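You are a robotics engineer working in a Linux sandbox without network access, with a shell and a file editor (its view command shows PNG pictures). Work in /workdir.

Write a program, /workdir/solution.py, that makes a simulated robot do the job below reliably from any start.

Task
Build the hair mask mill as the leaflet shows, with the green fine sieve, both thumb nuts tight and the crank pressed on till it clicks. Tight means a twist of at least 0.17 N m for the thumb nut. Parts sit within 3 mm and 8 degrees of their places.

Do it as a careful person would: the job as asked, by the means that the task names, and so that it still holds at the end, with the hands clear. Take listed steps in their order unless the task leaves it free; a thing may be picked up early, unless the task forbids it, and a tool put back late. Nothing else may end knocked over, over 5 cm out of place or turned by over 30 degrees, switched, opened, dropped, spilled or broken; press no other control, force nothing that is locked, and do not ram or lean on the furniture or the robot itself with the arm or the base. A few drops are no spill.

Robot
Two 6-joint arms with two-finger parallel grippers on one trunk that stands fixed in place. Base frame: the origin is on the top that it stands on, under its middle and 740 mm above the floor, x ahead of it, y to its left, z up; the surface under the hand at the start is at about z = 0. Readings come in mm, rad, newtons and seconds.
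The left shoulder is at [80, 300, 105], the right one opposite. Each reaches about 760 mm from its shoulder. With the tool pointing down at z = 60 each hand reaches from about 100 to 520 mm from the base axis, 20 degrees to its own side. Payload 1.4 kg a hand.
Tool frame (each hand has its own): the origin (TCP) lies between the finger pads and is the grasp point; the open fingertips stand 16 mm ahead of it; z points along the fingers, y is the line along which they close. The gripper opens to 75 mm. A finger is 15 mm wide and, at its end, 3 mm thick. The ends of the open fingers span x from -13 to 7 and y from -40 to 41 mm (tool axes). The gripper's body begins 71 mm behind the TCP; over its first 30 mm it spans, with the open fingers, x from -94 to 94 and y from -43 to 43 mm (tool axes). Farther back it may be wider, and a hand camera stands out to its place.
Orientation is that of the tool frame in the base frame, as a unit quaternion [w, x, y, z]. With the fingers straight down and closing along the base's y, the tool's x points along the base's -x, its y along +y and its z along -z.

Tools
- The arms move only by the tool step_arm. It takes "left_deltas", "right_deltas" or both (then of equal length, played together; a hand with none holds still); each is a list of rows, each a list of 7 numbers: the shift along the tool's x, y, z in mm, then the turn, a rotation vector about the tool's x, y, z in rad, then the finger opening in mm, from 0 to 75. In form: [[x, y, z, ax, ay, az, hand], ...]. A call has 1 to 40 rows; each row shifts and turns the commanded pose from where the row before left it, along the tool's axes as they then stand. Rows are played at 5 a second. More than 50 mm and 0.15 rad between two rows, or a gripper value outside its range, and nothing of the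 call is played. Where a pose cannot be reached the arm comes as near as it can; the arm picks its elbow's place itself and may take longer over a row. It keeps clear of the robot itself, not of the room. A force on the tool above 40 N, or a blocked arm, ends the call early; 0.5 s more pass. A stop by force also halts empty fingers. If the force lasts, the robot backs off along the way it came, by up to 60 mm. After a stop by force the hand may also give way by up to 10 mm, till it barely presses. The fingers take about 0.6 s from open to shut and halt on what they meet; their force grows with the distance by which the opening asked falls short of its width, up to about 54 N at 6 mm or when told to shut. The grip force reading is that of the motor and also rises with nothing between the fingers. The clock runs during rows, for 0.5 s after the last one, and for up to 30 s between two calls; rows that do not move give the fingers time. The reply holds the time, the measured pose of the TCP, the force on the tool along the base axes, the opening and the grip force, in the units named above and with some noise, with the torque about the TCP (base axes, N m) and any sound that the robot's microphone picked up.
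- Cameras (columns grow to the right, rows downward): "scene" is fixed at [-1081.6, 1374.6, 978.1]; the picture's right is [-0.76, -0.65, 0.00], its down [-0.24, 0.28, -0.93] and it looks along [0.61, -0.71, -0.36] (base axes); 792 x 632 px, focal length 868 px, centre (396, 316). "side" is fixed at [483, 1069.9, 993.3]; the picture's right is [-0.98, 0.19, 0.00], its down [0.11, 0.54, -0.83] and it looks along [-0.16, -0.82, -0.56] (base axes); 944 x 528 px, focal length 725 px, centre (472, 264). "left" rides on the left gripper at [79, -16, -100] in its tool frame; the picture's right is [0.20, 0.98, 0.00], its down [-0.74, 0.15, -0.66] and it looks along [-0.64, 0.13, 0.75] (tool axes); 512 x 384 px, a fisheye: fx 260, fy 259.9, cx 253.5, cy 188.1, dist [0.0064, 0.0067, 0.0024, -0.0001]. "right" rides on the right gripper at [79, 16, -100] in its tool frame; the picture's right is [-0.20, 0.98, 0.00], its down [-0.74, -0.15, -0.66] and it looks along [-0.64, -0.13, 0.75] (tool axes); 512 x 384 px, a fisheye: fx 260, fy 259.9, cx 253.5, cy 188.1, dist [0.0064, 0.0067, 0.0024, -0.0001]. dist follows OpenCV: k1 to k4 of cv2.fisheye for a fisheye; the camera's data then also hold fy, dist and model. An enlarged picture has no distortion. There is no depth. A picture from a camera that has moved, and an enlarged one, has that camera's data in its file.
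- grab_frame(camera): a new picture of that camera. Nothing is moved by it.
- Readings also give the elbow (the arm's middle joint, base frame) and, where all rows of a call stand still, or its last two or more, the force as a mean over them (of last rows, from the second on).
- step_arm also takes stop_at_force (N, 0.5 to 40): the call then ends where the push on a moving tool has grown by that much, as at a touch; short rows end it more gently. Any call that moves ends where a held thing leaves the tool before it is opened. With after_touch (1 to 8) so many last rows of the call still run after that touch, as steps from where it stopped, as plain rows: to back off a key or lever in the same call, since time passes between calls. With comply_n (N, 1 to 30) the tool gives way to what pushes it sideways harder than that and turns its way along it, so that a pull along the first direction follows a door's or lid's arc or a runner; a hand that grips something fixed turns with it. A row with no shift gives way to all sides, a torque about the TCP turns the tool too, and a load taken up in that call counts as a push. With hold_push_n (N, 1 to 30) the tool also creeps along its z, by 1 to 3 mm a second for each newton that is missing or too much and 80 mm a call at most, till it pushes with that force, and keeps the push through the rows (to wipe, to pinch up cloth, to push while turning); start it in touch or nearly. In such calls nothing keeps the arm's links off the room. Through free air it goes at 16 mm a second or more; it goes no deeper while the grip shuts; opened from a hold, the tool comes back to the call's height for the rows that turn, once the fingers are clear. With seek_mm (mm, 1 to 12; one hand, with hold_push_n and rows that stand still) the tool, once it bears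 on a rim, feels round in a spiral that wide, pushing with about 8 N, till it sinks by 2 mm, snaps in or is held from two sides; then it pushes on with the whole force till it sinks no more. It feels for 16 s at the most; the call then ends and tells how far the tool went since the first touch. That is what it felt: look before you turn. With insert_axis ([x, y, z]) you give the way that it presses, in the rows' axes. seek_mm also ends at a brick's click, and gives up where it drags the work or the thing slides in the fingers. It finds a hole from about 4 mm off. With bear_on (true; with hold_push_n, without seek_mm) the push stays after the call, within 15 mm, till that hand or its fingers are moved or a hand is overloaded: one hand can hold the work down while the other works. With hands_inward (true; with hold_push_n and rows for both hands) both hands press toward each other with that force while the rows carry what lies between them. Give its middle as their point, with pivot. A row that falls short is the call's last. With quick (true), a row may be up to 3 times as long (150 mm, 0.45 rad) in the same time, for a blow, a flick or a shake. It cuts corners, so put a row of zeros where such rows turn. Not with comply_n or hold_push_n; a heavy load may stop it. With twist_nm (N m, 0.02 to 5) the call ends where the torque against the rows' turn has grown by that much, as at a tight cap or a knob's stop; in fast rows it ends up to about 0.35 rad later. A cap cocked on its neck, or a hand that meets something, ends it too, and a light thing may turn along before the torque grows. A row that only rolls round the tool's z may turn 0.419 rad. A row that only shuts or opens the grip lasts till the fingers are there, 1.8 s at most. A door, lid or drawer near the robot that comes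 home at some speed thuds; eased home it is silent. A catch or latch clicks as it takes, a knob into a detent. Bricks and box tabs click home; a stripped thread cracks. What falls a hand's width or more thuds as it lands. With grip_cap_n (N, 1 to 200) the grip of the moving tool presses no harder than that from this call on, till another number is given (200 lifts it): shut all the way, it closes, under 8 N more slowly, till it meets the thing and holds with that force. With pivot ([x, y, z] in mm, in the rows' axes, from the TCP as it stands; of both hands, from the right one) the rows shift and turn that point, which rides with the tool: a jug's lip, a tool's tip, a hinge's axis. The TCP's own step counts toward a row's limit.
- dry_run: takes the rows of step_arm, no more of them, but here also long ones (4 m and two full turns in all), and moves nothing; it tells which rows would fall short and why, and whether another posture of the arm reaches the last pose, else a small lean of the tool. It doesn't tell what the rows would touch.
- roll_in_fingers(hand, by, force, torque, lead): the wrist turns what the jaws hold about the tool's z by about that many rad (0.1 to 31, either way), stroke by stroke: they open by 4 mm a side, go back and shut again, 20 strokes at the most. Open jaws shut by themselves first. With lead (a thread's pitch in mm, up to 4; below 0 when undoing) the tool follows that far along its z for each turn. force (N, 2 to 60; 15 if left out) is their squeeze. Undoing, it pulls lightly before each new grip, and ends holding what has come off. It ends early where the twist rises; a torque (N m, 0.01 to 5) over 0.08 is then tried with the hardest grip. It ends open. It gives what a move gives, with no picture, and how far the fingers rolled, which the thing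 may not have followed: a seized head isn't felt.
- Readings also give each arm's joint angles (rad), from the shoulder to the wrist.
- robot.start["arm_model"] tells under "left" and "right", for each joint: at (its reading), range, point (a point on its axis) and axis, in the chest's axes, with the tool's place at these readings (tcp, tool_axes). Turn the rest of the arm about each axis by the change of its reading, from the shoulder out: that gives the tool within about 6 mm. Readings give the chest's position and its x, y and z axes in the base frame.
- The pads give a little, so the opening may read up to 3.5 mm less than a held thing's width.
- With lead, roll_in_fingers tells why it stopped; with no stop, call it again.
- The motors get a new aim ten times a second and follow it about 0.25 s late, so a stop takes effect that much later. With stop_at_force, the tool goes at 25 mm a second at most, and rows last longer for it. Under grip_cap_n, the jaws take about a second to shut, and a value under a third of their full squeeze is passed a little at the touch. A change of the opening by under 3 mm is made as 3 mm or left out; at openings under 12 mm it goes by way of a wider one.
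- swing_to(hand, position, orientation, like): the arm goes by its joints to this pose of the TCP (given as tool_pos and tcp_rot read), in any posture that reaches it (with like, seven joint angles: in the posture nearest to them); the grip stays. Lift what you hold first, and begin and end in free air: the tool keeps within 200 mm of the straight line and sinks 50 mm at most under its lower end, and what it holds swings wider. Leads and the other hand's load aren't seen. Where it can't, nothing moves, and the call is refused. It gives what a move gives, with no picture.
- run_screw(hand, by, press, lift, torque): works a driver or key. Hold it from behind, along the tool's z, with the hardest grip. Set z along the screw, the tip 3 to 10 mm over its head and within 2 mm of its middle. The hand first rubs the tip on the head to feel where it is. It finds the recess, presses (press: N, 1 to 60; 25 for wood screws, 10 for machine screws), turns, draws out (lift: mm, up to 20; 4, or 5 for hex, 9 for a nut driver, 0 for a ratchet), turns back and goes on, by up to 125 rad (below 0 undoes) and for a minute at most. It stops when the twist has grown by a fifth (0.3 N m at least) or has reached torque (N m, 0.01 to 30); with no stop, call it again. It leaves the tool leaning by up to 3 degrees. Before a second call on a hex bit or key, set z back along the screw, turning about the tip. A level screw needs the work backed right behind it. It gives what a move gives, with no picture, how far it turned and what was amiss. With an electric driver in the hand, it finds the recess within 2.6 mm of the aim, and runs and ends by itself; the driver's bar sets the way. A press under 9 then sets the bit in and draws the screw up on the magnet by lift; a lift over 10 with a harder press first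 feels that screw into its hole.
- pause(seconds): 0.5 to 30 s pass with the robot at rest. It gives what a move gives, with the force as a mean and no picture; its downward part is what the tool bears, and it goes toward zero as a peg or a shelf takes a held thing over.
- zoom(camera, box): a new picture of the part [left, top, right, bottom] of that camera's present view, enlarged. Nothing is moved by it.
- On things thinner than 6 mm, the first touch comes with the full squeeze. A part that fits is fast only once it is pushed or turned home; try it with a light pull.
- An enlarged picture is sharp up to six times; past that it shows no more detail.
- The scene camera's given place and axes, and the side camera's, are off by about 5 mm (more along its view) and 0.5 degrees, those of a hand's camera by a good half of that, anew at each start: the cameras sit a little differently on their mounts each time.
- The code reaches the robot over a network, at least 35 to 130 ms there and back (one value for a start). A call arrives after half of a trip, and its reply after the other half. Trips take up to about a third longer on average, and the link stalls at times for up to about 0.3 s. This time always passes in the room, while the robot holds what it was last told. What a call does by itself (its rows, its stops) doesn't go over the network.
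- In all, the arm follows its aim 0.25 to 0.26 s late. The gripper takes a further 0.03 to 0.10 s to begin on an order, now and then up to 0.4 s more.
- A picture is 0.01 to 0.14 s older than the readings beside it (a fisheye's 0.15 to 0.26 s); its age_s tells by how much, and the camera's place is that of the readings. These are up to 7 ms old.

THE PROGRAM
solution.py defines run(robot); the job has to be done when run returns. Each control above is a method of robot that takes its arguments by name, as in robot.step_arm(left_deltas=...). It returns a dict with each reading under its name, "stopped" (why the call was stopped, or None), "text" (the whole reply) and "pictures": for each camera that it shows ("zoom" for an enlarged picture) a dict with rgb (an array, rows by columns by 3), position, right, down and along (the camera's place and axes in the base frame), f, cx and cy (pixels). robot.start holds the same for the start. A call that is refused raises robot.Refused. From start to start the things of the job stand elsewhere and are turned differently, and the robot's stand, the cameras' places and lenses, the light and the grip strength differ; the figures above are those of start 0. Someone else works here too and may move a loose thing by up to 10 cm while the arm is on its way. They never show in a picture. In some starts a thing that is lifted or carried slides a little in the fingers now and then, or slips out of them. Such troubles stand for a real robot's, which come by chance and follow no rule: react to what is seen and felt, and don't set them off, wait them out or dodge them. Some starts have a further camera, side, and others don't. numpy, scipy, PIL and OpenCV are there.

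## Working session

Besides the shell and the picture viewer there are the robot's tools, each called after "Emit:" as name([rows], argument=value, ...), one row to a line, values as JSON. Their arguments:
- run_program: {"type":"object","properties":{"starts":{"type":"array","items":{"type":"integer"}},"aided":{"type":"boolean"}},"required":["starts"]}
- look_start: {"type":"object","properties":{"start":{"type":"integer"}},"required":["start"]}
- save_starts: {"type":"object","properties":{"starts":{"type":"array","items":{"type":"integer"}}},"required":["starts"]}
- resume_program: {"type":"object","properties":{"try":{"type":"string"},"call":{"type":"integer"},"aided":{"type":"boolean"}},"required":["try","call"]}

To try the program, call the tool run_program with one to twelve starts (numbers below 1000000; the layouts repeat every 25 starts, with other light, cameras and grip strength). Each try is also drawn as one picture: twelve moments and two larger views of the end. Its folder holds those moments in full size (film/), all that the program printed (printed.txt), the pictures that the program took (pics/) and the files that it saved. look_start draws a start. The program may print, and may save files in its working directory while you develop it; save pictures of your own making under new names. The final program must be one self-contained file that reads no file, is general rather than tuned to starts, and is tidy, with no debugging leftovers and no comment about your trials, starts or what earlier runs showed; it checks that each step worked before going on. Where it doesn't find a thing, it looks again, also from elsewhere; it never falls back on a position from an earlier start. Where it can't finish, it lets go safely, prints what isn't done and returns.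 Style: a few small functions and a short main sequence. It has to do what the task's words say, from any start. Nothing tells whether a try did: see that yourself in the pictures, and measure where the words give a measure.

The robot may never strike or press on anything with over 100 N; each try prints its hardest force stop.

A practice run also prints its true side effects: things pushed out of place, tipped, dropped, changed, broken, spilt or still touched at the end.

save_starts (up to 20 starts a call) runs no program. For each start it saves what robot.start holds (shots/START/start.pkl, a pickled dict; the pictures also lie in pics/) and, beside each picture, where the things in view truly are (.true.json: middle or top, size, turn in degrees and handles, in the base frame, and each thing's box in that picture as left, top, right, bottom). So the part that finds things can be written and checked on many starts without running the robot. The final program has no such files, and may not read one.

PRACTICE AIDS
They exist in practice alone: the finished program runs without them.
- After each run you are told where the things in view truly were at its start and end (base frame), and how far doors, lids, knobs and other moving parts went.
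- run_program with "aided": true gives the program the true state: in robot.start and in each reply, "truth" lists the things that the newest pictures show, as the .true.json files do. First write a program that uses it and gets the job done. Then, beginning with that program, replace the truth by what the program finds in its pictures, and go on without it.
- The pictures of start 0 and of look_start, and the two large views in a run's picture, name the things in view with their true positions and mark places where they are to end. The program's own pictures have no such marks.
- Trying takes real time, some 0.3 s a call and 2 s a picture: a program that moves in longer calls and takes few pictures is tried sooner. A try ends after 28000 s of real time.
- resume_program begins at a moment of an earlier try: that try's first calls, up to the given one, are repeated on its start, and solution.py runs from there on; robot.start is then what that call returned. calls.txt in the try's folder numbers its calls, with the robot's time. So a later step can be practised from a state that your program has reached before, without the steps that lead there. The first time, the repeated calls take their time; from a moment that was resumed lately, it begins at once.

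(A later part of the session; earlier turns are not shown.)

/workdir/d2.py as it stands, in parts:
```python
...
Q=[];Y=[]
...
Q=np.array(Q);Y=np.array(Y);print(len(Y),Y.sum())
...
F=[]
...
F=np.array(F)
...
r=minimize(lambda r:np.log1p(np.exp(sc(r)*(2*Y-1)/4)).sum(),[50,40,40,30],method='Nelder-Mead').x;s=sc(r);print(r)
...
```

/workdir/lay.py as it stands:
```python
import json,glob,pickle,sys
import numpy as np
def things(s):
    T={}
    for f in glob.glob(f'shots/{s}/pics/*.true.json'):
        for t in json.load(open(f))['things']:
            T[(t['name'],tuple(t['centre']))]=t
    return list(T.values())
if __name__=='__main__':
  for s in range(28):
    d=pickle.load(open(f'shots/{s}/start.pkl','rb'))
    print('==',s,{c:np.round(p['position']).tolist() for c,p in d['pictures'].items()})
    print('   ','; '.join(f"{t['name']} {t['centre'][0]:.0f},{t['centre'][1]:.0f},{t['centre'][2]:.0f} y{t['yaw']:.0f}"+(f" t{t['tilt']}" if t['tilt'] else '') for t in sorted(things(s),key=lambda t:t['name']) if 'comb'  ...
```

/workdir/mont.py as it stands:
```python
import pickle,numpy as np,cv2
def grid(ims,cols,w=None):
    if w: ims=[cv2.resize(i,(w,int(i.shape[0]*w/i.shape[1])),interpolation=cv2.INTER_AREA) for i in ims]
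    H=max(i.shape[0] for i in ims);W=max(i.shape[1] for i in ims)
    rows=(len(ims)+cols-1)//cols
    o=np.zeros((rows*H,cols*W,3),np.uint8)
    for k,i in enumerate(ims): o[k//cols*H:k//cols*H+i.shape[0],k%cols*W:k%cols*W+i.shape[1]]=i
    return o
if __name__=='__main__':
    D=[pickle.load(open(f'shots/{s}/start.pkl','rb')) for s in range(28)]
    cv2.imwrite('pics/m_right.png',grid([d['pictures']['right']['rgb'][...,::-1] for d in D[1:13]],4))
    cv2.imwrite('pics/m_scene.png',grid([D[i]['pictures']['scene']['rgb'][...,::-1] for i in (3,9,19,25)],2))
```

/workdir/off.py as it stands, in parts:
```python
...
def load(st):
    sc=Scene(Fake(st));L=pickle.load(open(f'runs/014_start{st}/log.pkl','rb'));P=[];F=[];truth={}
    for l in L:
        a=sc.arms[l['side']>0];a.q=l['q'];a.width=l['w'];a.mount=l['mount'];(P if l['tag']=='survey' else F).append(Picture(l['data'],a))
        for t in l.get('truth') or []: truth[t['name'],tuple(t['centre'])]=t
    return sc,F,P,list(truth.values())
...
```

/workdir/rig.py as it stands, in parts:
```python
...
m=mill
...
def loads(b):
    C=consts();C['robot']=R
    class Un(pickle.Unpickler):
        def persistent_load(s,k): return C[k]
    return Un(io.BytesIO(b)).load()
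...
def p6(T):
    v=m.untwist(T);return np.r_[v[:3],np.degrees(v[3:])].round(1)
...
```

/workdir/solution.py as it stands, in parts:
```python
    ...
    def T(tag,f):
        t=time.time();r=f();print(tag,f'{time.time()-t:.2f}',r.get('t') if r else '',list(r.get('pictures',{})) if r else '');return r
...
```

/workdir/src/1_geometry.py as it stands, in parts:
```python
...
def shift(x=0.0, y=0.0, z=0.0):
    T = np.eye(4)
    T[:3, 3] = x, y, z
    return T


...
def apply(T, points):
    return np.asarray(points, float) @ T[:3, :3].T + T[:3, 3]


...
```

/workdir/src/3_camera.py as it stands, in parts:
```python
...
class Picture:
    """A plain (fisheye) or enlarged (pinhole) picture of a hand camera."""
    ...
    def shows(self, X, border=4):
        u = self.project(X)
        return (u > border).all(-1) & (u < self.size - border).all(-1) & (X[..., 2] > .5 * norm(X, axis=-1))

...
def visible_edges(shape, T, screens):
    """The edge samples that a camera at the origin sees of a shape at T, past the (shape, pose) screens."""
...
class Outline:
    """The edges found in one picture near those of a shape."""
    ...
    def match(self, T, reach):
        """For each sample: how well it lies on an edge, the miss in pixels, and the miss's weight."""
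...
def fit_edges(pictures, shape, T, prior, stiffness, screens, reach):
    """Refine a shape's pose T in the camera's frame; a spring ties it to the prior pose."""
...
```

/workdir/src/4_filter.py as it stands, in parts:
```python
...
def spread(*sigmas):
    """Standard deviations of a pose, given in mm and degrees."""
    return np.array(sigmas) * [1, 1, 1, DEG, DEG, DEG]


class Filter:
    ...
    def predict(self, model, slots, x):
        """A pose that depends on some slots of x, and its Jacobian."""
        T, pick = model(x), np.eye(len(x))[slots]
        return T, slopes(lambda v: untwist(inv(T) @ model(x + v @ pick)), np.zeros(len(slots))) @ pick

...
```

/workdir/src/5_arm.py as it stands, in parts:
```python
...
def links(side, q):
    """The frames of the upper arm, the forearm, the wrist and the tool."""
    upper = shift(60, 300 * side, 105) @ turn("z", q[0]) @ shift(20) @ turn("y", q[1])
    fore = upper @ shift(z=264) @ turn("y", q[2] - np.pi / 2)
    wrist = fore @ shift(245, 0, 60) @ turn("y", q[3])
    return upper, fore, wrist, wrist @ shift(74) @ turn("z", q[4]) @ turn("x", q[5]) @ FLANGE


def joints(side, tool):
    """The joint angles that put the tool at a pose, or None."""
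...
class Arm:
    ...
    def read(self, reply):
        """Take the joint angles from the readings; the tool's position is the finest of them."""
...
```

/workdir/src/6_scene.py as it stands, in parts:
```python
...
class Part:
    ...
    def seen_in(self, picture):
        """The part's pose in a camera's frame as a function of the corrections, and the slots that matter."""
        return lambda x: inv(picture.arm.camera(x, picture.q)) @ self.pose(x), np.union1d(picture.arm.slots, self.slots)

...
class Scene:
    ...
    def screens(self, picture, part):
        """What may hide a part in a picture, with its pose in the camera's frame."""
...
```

View /workdir/pics/a.png

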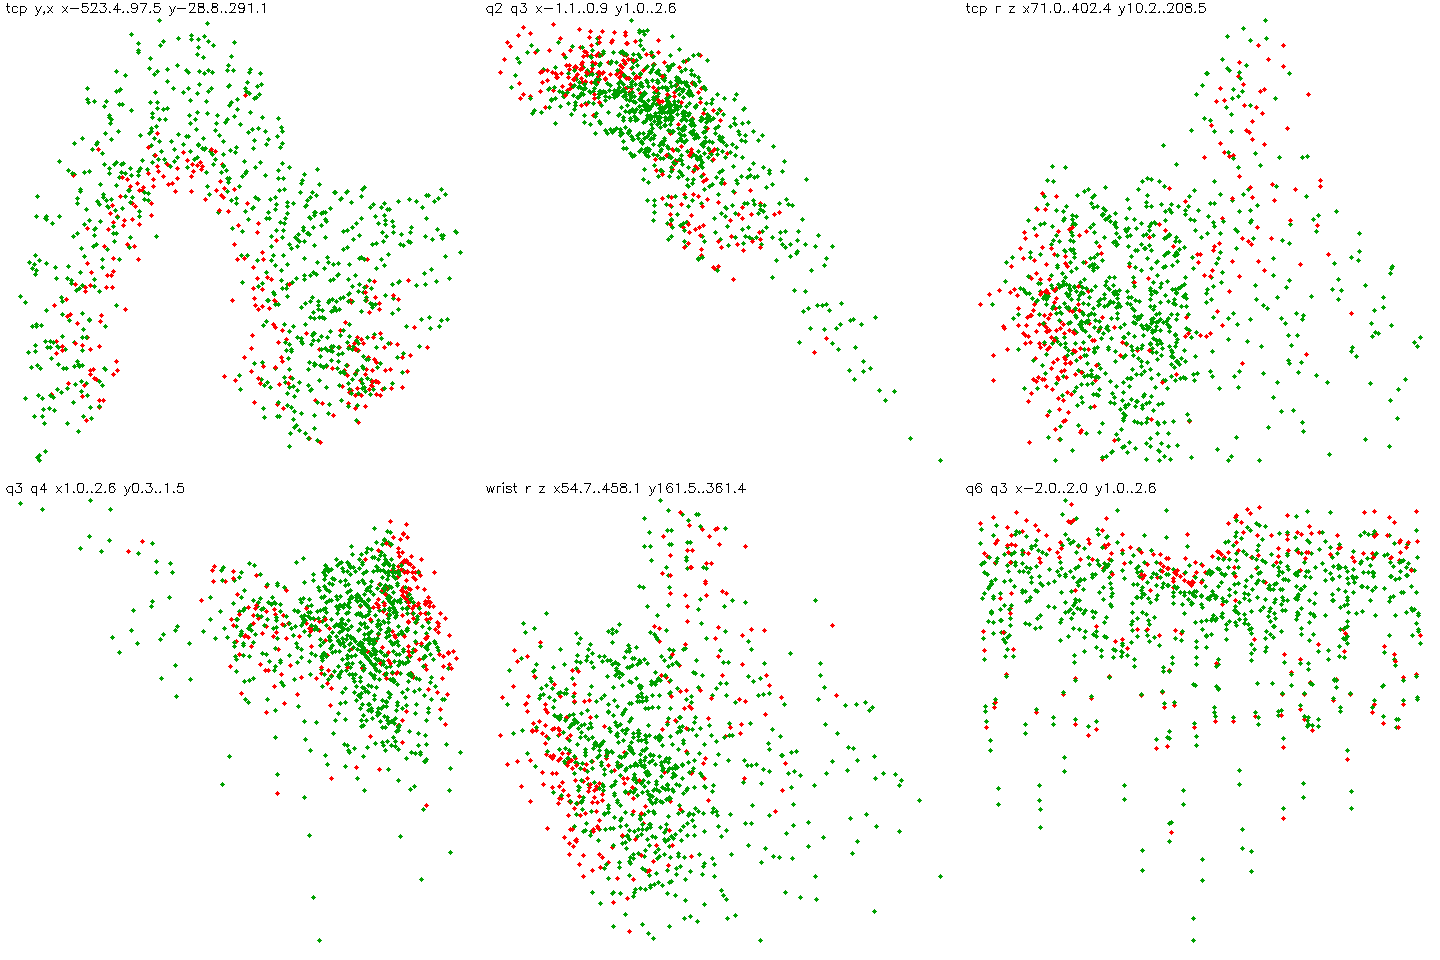

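```bash
cd /workdir && cat > d5.py <<'EOF'
exec(open('d2.py').read().split('F=[]')[0])
FR=np.array([m.links(-1,q) for q in Q]);T=FR[:,3]
near=(m.norm(T[:,:2,3],axis=1)>150)&(Q[:,2]>2.05)
def segs(P,a,b):
    t=np.clip(((P-a)*(b-a)).sum(-1)/((b-a)**2).sum(-1),0,1);return m.norm(P-a-t[...,None]*(b-a),axis=-1)
def pt(F,p): return (F@np.r_[p,1])[:,:3]
def model(r,FR):
    a,b=pt(FR[:,0],[r[0],0,r[1]]),pt(FR[:,0],[r[2],0,264])
    cam=segs(pt(FR[:,3],r[3:6]),a,b)-r[6]
    ax=np.min([segs(pt(FR[:,3],[r[7],0,z]),a,b) for z in (r[8],r[9])],0)-r[10]
    return np.minimum(cam,ax),cam,ax
best=None;y=Y[near]
for k in range(10):
    x0=np.array([0,-20,0,94,16,-112,65,-44,-80,-170,120])+np.random.randn(11)*12*(k>0)
    o=minimize(lambda r:np.logaddexp(0,model(r,FR[near])[0]*(2*y-1)/3).sum()+1e-3*((r-x0)**2).sum(),x0,method='BFGS')
    if best is None or o.fun<best.fun: best=o
s,cam,ax=model(best.x,FR[near]);print(best.x,best.fun,near.sum(),y.sum())
print('blocked pct',np.percentile(s[y==1],[5,25,50,75,90,95,99,100]));print('free pct',np.percentile(s[y==0],[0,1,5,10,25,50]))
for i in np.argsort(-s*y)[:8]: print('blk',Q[near][i],cam[i].round(),ax[i].round(),T[near][i,:3,3].round(0))
for i in np.argsort(s*(1-y))[:8]: print('free',Q[near][i],cam[i].round(),ax[i].round(),T[near][i,:3,3].round(0))
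EOF
python3 d5.py
```

```text
1040 245
[  17.99   69.51    0.17   65.28   20.35 -156.42   72.23  -38.99 -140.26 -162.17  137.72] 192.93929941873188 682 158
blocked pct [-14.19  -8.75  -4.56  -0.83   5.03   9.08  15.97  32.74]
free pct [-14.42  -7.66  -0.58   2.07   9.    24.8 ]
blk [-1.53 -0.09  2.27  1.21  0.09  0.33] 37.0 33.0 [  94. -431.   56.]
blk [-2.1  -0.17  2.39  1.14  0.13  0.52] 42.0 17.0 [  37. -424.   43.]
blk [ 1.14 -0.29  2.36  1.22  0.08  0.34] 24.0 15.0 [  82. -186.   63.]
blk [-1.47 -0.24  2.49  1.06 -0.38  2.01] 156.0 13.0 [  52. -463.   11.]
blk [-1.53 -0.09  2.31  1.17 -0.12 -0.45] 11.0 29.0 [  26. -432.   48.]
blk [ 1.62 -0.36  2.53  0.98  0.01  1.1 ] 88.0 11.0 [  12. -160.   24.]
blk [ 1.76 -0.5   2.43  1.18  0.29 -1.47] 79.0 10.0 [  27. -157.   61.]
blk [ 1.7  -0.38  2.48  1.11  0.44 -1.73] 101.0 9.0 [   9. -151.   35.]
free [-0.06 -0.97  2.49  1.3  -0.51  1.02] 44.0 -14.0 [ 153. -355.   93.]
free [-0.7  -0.94  2.53  1.19 -0.12  0.35] -3.0 -13.0 [ 133. -368.   76.]
free [ 2.27 -0.99  2.44  1.33 -0.35  0.81] 37.0 -10.0 [  23. -212.  102.]
free [-0.66 -0.63  2.56  1.1  -0.06  0.52] 15.0 -9.0 [ 149. -355.   43.]
free [ 1.4  -0.92  2.55  1.11 -0.25  0.56] 15.0 -8.0 [  98. -187.   72.]
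free [-0.43 -0.74  2.55  1.11 -0.15  0.61] 23.0 -8.0 [ 161. -347.   56.]
free [-0.5  -0.63  2.43  1.32 -0.01  0.23] 2.0 -7.0 [ 134. -331.   81.]
free [-0.66 -0.44  2.6   1.04  0.14  1.2 ] 86.0 -6.0 [ 190. -320.   26.]
```

```bash
cd /workdir && ls runs/015_start22/pics | tail -6; cat runs/015_start22/pics/$(ls runs/015_start22/pics | grep -v true | grep json | tail -1); ls runs/015_start22/ck; du -sh runs/015_start22/*; df -h /workdir | tail -1
```

```text
188_zoom.json
188_zoom.png
190_right.json
190_right.png
191_zoom.json
191_zoom.png
{"position": [-6.5, -213.0, 188.4], "right": [-0.3391, 0.9407, 0.0028], "down": [0.5909, 0.2107, 0.7788], "along": [0.732, 0.2657, -0.6274], "f": 976.5, "cx": 273.6, "cy": 636.7, "age_s": 0.169}0038_mount1.pkl
0038_pick.pkl
0050_fit_on.pkl
0071_lower_home.pkl
0076_mount2.pkl
0076_pick.pkl
0088_fit_on.pkl
0113_lower_home.pkl
0119_mount3.pkl
0119_pick.pkl
0134_fit_on.pkl
0155_lower_home.pkl
0161_mount4.pkl
0161_pick.pkl
4.0K	runs/015_start22/calls.txt
33M	runs/015_start22/ck
2.4M	runs/015_start22/film
1.1M	runs/015_start22/film.png
16K	runs/015_start22/log.txt
3.5M	runs/015_start22/ov
24M	runs/015_start22/pics
4.0K	runs/015_start22/printed.txt
4.0K	runs/015_start22/solution.py
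/dev/vda        252G  2.2G   79G   3% /
```

```bash
cd /workdir && cat > rp.py <<'EOF'
from rig import *
import rig
from mont import grid
class Fake: n=0;truth=None
rig.R=Fake()
def rd(run): return glob.glob('/workdir/runs/'+run+'*')[0]
def ck(run,name): return loads(open(sorted(glob.glob(rd(run)+'/ck/'+name+'*'))[0],'rb').read())
def pic(run,name,arm):
    f=glob.glob(rd(run)+'/pics/'+name+'*.png')[0];d=json.load(open(f[:-4]+'.json'));d['rgb']=cv2.imread(f)[...,::-1].copy()
    C=m.shift(*d['position']);C[:3,:3]=m.Rotation.from_matrix(np.c_[d['right'],d['down'],d['along']]).as_matrix()
    arm.q=m.joints(arm.side,C@m.inv(arm.mount));return m.Picture(d,arm)
def merits(sc,part,p,T,span=.3,sc_=1):
    E=m.visible_edges(part.shape,T,sc.screens(p,part));E=E[p.shows(m.apply(T,E[:,:3]))];o=m.Outline(p,E,T,1.5);me,miss,_=o.match(T,span);me2,miss2,_=o.match(T,1.5)
    im=(255*(p.rgb[...,::-1]/255.)**.6).astype(np.uint8);im=cv2.resize(im,None,fx=sc_,fy=sc_)
    for u,n,a,b in zip(o.pixels,o.normals,me,miss2):
        cv2.line(im,tuple(((u+.5)*sc_).round().astype(int)),tuple(((u+.5+n*b)*sc_).round().astype(int)),(255,0,0),1)
        cv2.circle(im,tuple(((u+.5)*sc_).round().astype(int)),2,(0,int(255*a),int(255*(1-a))),-1)
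    return im,me.mean()
EOF
cat > e1.py <<'EOF'
from rp import *
sc,part,hold=ck('015_start22','0161_pick');arm=hold.arm;arm.width=33.4
P=[pic('015_start22',n,arm) for n in ('190_r','191_z')]
f=sc.fit(part,P);print(f.score)
T0,J=sc.belief.predict(*part.seen_in(P[0]),sc.belief.x);print('sd',np.sqrt(np.diag(J@sc.belief.P@J.T))*[1,1,1,57,57,57],p6(m.inv(T0)@f.pose))
W=np.diag(m.spread(10,10,10,5,5,10)**-2.)
g=m.fit_edges(P,part.shape,f.pose,f.pose,W,sc.screens(P[0],part),2);print(g.score,p6(m.inv(T0)@g.pose))
cv2.imwrite('pics/a.png',grid([merits(sc,part,P[1],T,sc_=1.5)[0] for T in (f.pose,g.pose)],2))
EOF
python3 e1.py
```

```text
0.31771353846959666
sd [1.83 1.29 1.02 0.25 0.38 1.02] [-1.6  0.8 -0.3  0.1  0.2 -0.8]
0.5238026977381696 [-3.9  3.9  8.4 -1.9 -1.  -2.6]
```

View /workdir/pics/a.png

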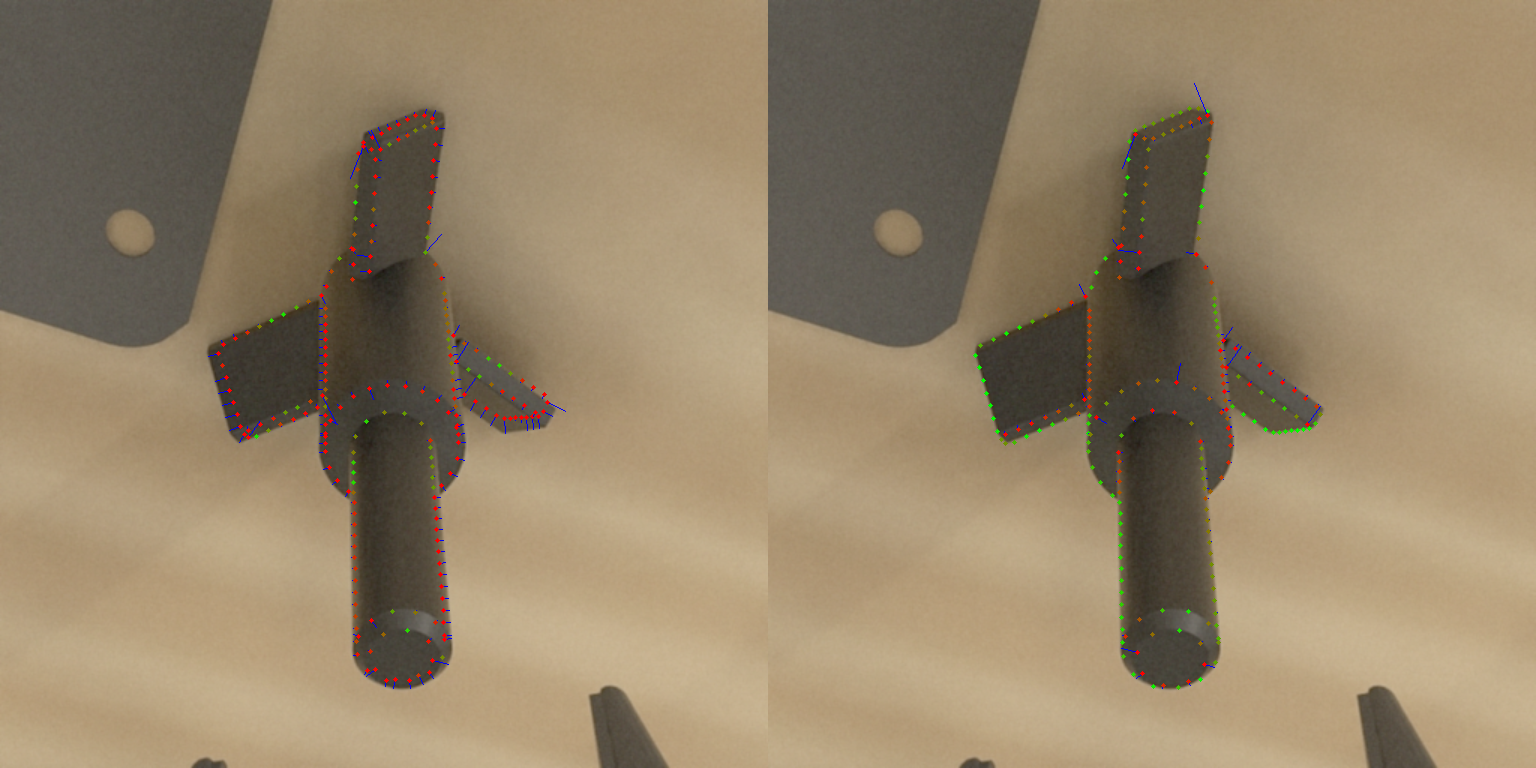

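```bash
cd /workdir && cat > e2.py <<'EOF'
from rp import *
import lay
seen={}
for s in range(6):
    for t in lay.things(s): seen.setdefault(t['name'],t)
for n,t in seen.items():
    if 'comb' not in n: print(n,{k:v for k,v in t.items() if k not in('name','box')})
for k in m.KIT: print(k.name,k.shape.high-k.shape.low)
sc,part,hold=ck('015_start22','0161_pick');x=sc.belief.x;sd=np.sqrt(np.diag(sc.belief.P))
for a in sc.arms: print(x[a.slots].reshape(4,6)*[[57]*6,[57]*6,[1,1,1,57,57,57],[1,1,1,57,57,57]],'\n',sd[a.slots].reshape(4,6)*[[57]*6,[57]*6,[1,1,1,57,57,57],[1,1,1,57,57,57]])
EOF
python3 e2.py; cat c_parts.py | head -50
```

```text
catch cup {'centre': [164.0, -223.0, 29.0], 'size': [58.0, 57.0, 58.0], 'yaw': 136.0, 'tilt': 0, 'foot_top_z': [0.0, 58.0]}
mill hopper {'centre': [317.0, -454.0, 23.0], 'size': [144.0, 91.0, 46.0], 'yaw': 9.0, 'tilt': 0, 'foot_top_z': [0.0, 46.0]}
fine sieve {'centre': [154.0, -471.0, 13.0], 'size': [52.0, 52.0, 26.0], 'yaw': 179.0, 'tilt': 0, 'foot_top_z': [0.0, 26.0]}
mill paddle {'centre': [310.0, -587.0, 36.0], 'size': [47.0, 41.0, 72.0], 'yaw': -100.0, 'tilt': 0, 'foot_top_z': [0.0, 72.0]}
bridge bar {'centre': [432.0, -259.0, 5.0], 'size': [146.0, 24.0, 10.0], 'yaw': -106.0, 'tilt': 0, 'foot_top_z': [0.0, 10.0]}
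spacer ring {'centre': [252.0, -605.0, 5.0], 'size': [21.0, 20.0, 9.0], 'yaw': 46.0, 'tilt': 0, 'foot_top_z': [0.0, 9.0]}
thumb nut {'centre': [375.0, 29.0, 7.0], 'size': [23.0, 23.0, 14.0], 'yaw': -166.0, 'tilt': 0, 'foot_top_z': [0.0, 14.0]}
crank {'centre': [446.0, -52.0, 10.0], 'size': [56.0, 20.0, 38.0], 'yaw': 73.0, 'tilt': 90, 'foot_top_z': [0.0, 20.0]}
mill stand {'centre': [331.0, -202.0, 70.0], 'size': [160.0, 92.0, 140.0], 'yaw': -90.0, 'tilt': 0, 'foot_top_z': [0.0, 140.0]}
brush frame {'centre': [423.0, 403.0, 4.0], 'size': [129.0, 56.0, 8.0], 'yaw': 2.0, 'tilt': 0, 'foot_top_z': [0.0, 8.0]}
brush back {'centre': [291.0, 212.0, 16.0], 'size': [217.0, 56.0, 15.0], 'yaw': -90.0, 'tilt': 0, 'foot_top_z': [8.0, 23.0]}
thumb screw {'centre': [396.0, 298.0, 16.0], 'size': [22.0, 22.0, 28.0], 'yaw': -90.0, 'tilt': 0, 'foot_top_z': [2.0, 30.0]}
coarse sieve {'centre': [266.0, -152.0, 13.0], 'size': [52.0, 52.0, 26.0], 'yaw': -90.0, 'tilt': 0, 'foot_top_z': [0.0, 26.0]}
brush cushion {'centre': [283.0, 303.0, 6.0], 'size': [92.0, 45.0, 12.0], 'yaw': -5.0, 'tilt': 0, 'foot_top_z': [0.0, 12.0]}
leaflet {'centre': [583.0, -72.0, 133.0], 'size': [420.0, 193.0, 265.0], 'yaw': -90.0, 'tilt': 0, 'foot_top_z': [0.0, 265.0]}
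stand [159.4  91.2 136.5]
cup [57.93 57.93 58.  ]
hopper [144.    89.89  46.  ]
fine sieve [51.94 51.94 26.  ]
paddle [37.36 43.14 72.  ]
bridge bar [146.  24.  10.]
thumb nut [22.35 22.35 14.  ]
thumb nut [22.35 22.35 14.  ]
spacer ring [20.46 20.46  9.  ]
crank [56.28 20.16 38.  ]
[[-0.06  0.21  0.34 -1.54  2.22 -0.49]
 [-0.04  0.01  0.05 -0.03  0.05  0.03]
 [ 1.25 -0.9  -1.14 -0.07 -0.76 -0.  ]
 [-1.25  2.06  2.45 -0.19 -0.03  0.07]] 
 [[0.67 0.2  0.25 0.22 0.1  0.2 ]
 [0.12 0.14 0.13 0.14 0.12 0.14]
 [6.45 2.87 1.03 0.1  0.13 0.46]
 [0.35 0.34 0.33 0.06 0.13 0.14]]
[[-0.24  0.69  0.71 -1.04  3.   -0.  ]
 [ 0.   -0.   -0.   -0.    0.   -0.  ]
 [-1.35  0.87  1.89  0.2  -0.98 -0.07]
 [-0.16  0.54  3.2  -0.02  0.12  0.06]] 
 [[0.67 0.42 0.49 0.38 0.17 0.24]
 [0.15 0.2  0.2  0.2  0.15 0.15]
 [6.51 2.87 2.14 0.23 0.28 0.46]
 [0.54 0.49 0.36 0.16 0.17 0.18]]
# parametric shapes for dimension calibration
from calib import *
_S=Shape
def Shape(*a): return _S(a[:1],*a[1:])
def G(d): return type('d',(),d)
DIM=dict(
stand=dict(a=79.7,b=45.6,c=18.2,z0=3.5,h0=13.3,h=14.5,bv=1.2,ro=29.9,ri=27.4,rh=19.3,px=60,pr=6.95,ph=112.2,sr=2.93,top=140,ch=1.),
cup=dict(r0=25,r1=29,ri=26.85,h=58),
hopper=dict(r0=30,z1=16,r2=45,ri=41.8,h=46,ex=72,ew=11,ez=38,px=60,hr=3.63,l0=21.9,l1=26.9,lz=3),
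sieve=dict(r=26,ri=23.5,h=3,pr=3.8,top=26,ch=1.35),
paddle=dict(hr=7.7,hh=35,sr=4.45,top=72,ch=1.3,br=22.5,bw=6.1,bt=1.25,bz=5.8,ba=53),
bar=dict(a=73,b=12,h=10,px=60,hr=3.6,cr=5.5),
ring=dict(r=10.25,h=9,ri=5.5,rc=6.3,ch=.6),
nut=dict(r=11.2,rt=10.7,zt=13,h=14,ri=3.5,rb=7,zb=3),
crank=dict(x0=-10,x1=46,w=9.4,h=13.8,c0=3.2,c1=9,kx=36.2,kr=10.1,k0=14.8,k1=38,kc=2.55,kd=5))
def arc(x,y,r,a0,a1,z,n=5): return [(x+r*np.cos(a),y+r*np.sin(a),z) for a in np.linspace(a0,a1,n)*DEG]
def stand(d,_=0):
    g=G(d);post=[(0,g.h),(g.pr,g.h),(g.pr,g.ph),(g.sr,g.ph),(g.sr,g.top-g.ch),(g.sr-g.ch,g.top),(0,g.top)]
    return Shape(Lathe([(0,g.z0),(g.c,g.z0),(g.c,g.h0),(g.c-g.bv,g.h),(0,g.h)],core=(g.a-g.c,g.b-g.c)),Lathe(tube(g.ro,g.h,g.rh,g.ri)),Lathe(post,shift(-g.px)),Lathe(post,shift(g.px)))
def cup(d,_=0):
    g=G(d);return Shape(Lathe([(0,0),(g.r0,0),(g.r1,g.h),(g.ri,g.h),(g.r0-2,3),(0,3)]))
def hopper(d,_=0):
    g=G(d);return Shape(Lathe([(g.l0,0),(g.r0,0),(g.r0,g.z1),(g.r2,g.h),(g.ri,g.h),(g.l1,g.z1),(g.l1,g.lz),(g.l0,g.lz)]),*[Block(box((s*43,s*g.ex),(-g.ew,g.ew),(g.ez,g.h))) for s in (1,-1)],*[Lathe(tube(g.hr,g.ez,g.h),shift(s*g.px),hole=True) for s in (1,-1)])
def sieve(d,_=0):
    g=G(d);return Shape(Lathe(tube(g.r,0,g.h,g.ri)),Lathe(pin(g.pr,g.h,g.top,g.ch)),Lathe(tube(g.ri,0,g.h-.3)))
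def paddle(d,_=0):
    g=G(d);return Shape(Lathe(tube(g.hr,0,g.hh)),Lathe(pin(g.sr,g.hh,g.top,g.ch)),*[Block(apply(turn('z',k*120*DEG)@shift(z=g.bz)@turn('x',g.ba*DEG),box((6,g.br),(-g.bw,g.bw),(-g.bt,g.bt)))) for k in range(3)])
def bar(d,_=0):
    g=G(d);return Shape(Block(box((-g.a,g.a),(-g.b,g.b),(0,g.h))),*[Lathe(tube(r,0,g.h),shift(x),hole=True) for x,r in ((-g.px,g.hr),(0,g.cr),(g.px,g.hr))])
def ring(d,_=0):
    g=G(d);return Shape(Lathe([(g.ri,0),(g.r,0),(g.r,g.h-g.ch),(g.r-g.ch,g.h),(g.rc,g.h),(g.ri,g.h-g.rc+g.ri)]))
def nut(d,_=0):
    g=G(d);return Shape(Lathe([(g.ri,0),(g.rb,0),(g.rb,g.zb),(g.r,g.zb),(g.r,g.zt),(g.rt,g.h),(g.ri,g.h)]))
def crank(d,_=0):
    g=G(d);P=[]
    for z in (0,g.h):
        P+=arc(g.x1-g.c1,g.w-g.c1,g.c1,0,90,z)+arc(g.x1-g.c1,g.c1-g.w,g.c1,-90,0,z)+arc(g.x0+g.c0,g.w-g.c0,g.c0,90,180,z)+arc(g.x0+g.c0,g.c0-g.w,g.c0,180,270,z)
    return Shape(Block(P),Lathe([(0,g.k0),(g.kr-g.kc,g.k0),(g.kr,g.k0+g.kd),(g.kr,g.k1-g.kd),(g.kr-g.kc,g.k1),(0,g.k1)],shift(g.kx)))
```

```bash
cd /workdir && tail -n +31 runs/015_start14/log.txt | sed 's/np.float64//g' | grep -v "follow\|route" | cut -c1-170
```

```text
  38  PICK cup true [216.0, -153.0, 29.0] y93.0 t0
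  41   obs cup True [(0.59), (0.6)] move [ 0.8  1.1 -0.2] [ 0.2  0.6 12.8] 0.3s
  44   obs cup True [(0.6), (0.58)] move [-0.6  0.7  0.7] [ 0.2  0.1 -1.7] 0.3s
  46   settle 1.65 -> 0.92 in 1
  48   grip 0 -> 56.8 15.7
  51   obs cup True [(0.56), (0.55)] move [0.3 0.7 0.1] [ 0.2  0.2 -0.1] 0.3s
  51  FIT_ON cup true [214.0, -153.0, 48.0] y93.0 t0
  54   obs cup True [(0.56), (0.57)] move [0.  0.  0.1] [ 0. -0. -0.] 0.3s
  54   obs stand True [(0.64), (0.64)] move [-1.5  0.1 -2.1] [0.1 0.1 0.1] 0.9s
  57   obs cup True [(0.61), (0.61)] move [-0.  -0.  -0.1] [-0.  -0.1 -0.1] 0.4s
  57   obs stand True [(0.67), (0.67)] move [-1.6 -0.5 -0.5] [ 0.1 -0.  -0.1] 1.2s
  61   settle 1.85 -> 0.43 in 4
  63   obs cup True [(0.62), (0.62)] move [-0.  -0.  -0.1] [-0.  -0.  -0.1] 0.4s
  63   obs stand True [(0.67), (0.67)] move [-0.1  1.  -0.2] [0.1 0.1 0.1] 1.3s
  67   settle 0.97 -> 0.37 in 4
  69   obs cup True [(0.62), (0.62)] move [-0. -0. -0.] [-0.  -0.  -0.1] 0.4s
  69   obs stand True [(0.68), (0.68)] move [-0.6 -0.1 -0.4] [ 0.  -0.  -0.1] 1.4s
  81   settle 0.66 -> 0.40 in 12
  83   obs cup True [(0.62), (0.62)] move [-0. -0. -0.] [-0.  -0.  -0.1] 0.4s
  83   obs stand True [(0.67), (0.68)] move [-0.7  0.2 -0.8] [ 0.1 -0.  -0.1] 1.3s
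  84   settle 1.03 -> 0.36 in 1
  86   obs cup True [(0.62), (0.62)] move [ 0. -0. -0.] [-0.  -0.  -0.1] 0.4s
  86   obs stand True [(0.67), (0.67)] move [-0.1  0.1 -0.1] [ 0. -0.  0.] 1.3s
  86   rel cup [ 0.   1.2  9.1  0.1 -0.6  0. ] true [332.0, -202.0, 53.0] y121.0 t1
  89   obs cup True [(0.63), (0.64)] move [-0.  -0.  -0.1] [-0. -0. -0.] 0.4s
  89   obs stand True [(0.65), (0.65)] move [-0.1  0.1 -0. ] [ 0. -0.  0.] 1.3s
  89   rel cup [-0.1 -1.7  0.  -1.9 -0.5 -0. ] true [330.0, -202.0, 44.0] y121.0 t2
  89  LOWER_HOME cup true [330.0, -202.0, 44.0] y121.0 t2
  89   rel cup [-0.1 -1.7  0.  -1.9 -0.5 -0. ] true [330.0, -202.0, 44.0] y121.0 t2
  91   grip 75 -> 74.8 0.1
  94   obs stand True [(0.67), (0.67)] move [-0.3  0.6 -1. ] [ 0.1  0.  -0.1] 1.4s
  94   obs cup True [(0.68), (0.68)] move [ 0.6 -1.  -0.5] [0.2 0.2 0.1] 0.4s
  94   rel cup [ 0.1 -1.1 -0.3  0.2  0.2  0. ] true [330.0, -203.0, 43.0] y121.0 t0
  94 MOUNT hopper t=177 cpu=36
  94  plan hopper right z[-0.25 -0.05 -0.97] y[-0.19  0.98 -0.  ] at [ 371. -456.   -0.] c0.2 -> right z[-0.    0.26 -0.97] y[ 1. -0. -0.] at [ 335. -204.   74.] c0.7 0.1
  94  PICK hopper true [367.0, -453.0, 23.0] y11.0 t0
  97   obs hopper False [(0.05), (0.05)] move [0. 0. 0.] [0. 0. 0.] 0.5s
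  97   find hopper False   0.1s
  97  TROUBLE in pick the hopper is not where it was
  97 END the hopper is not where it was
  97 calls 97 pics 40 t 185 wall 332 cpu 37
```

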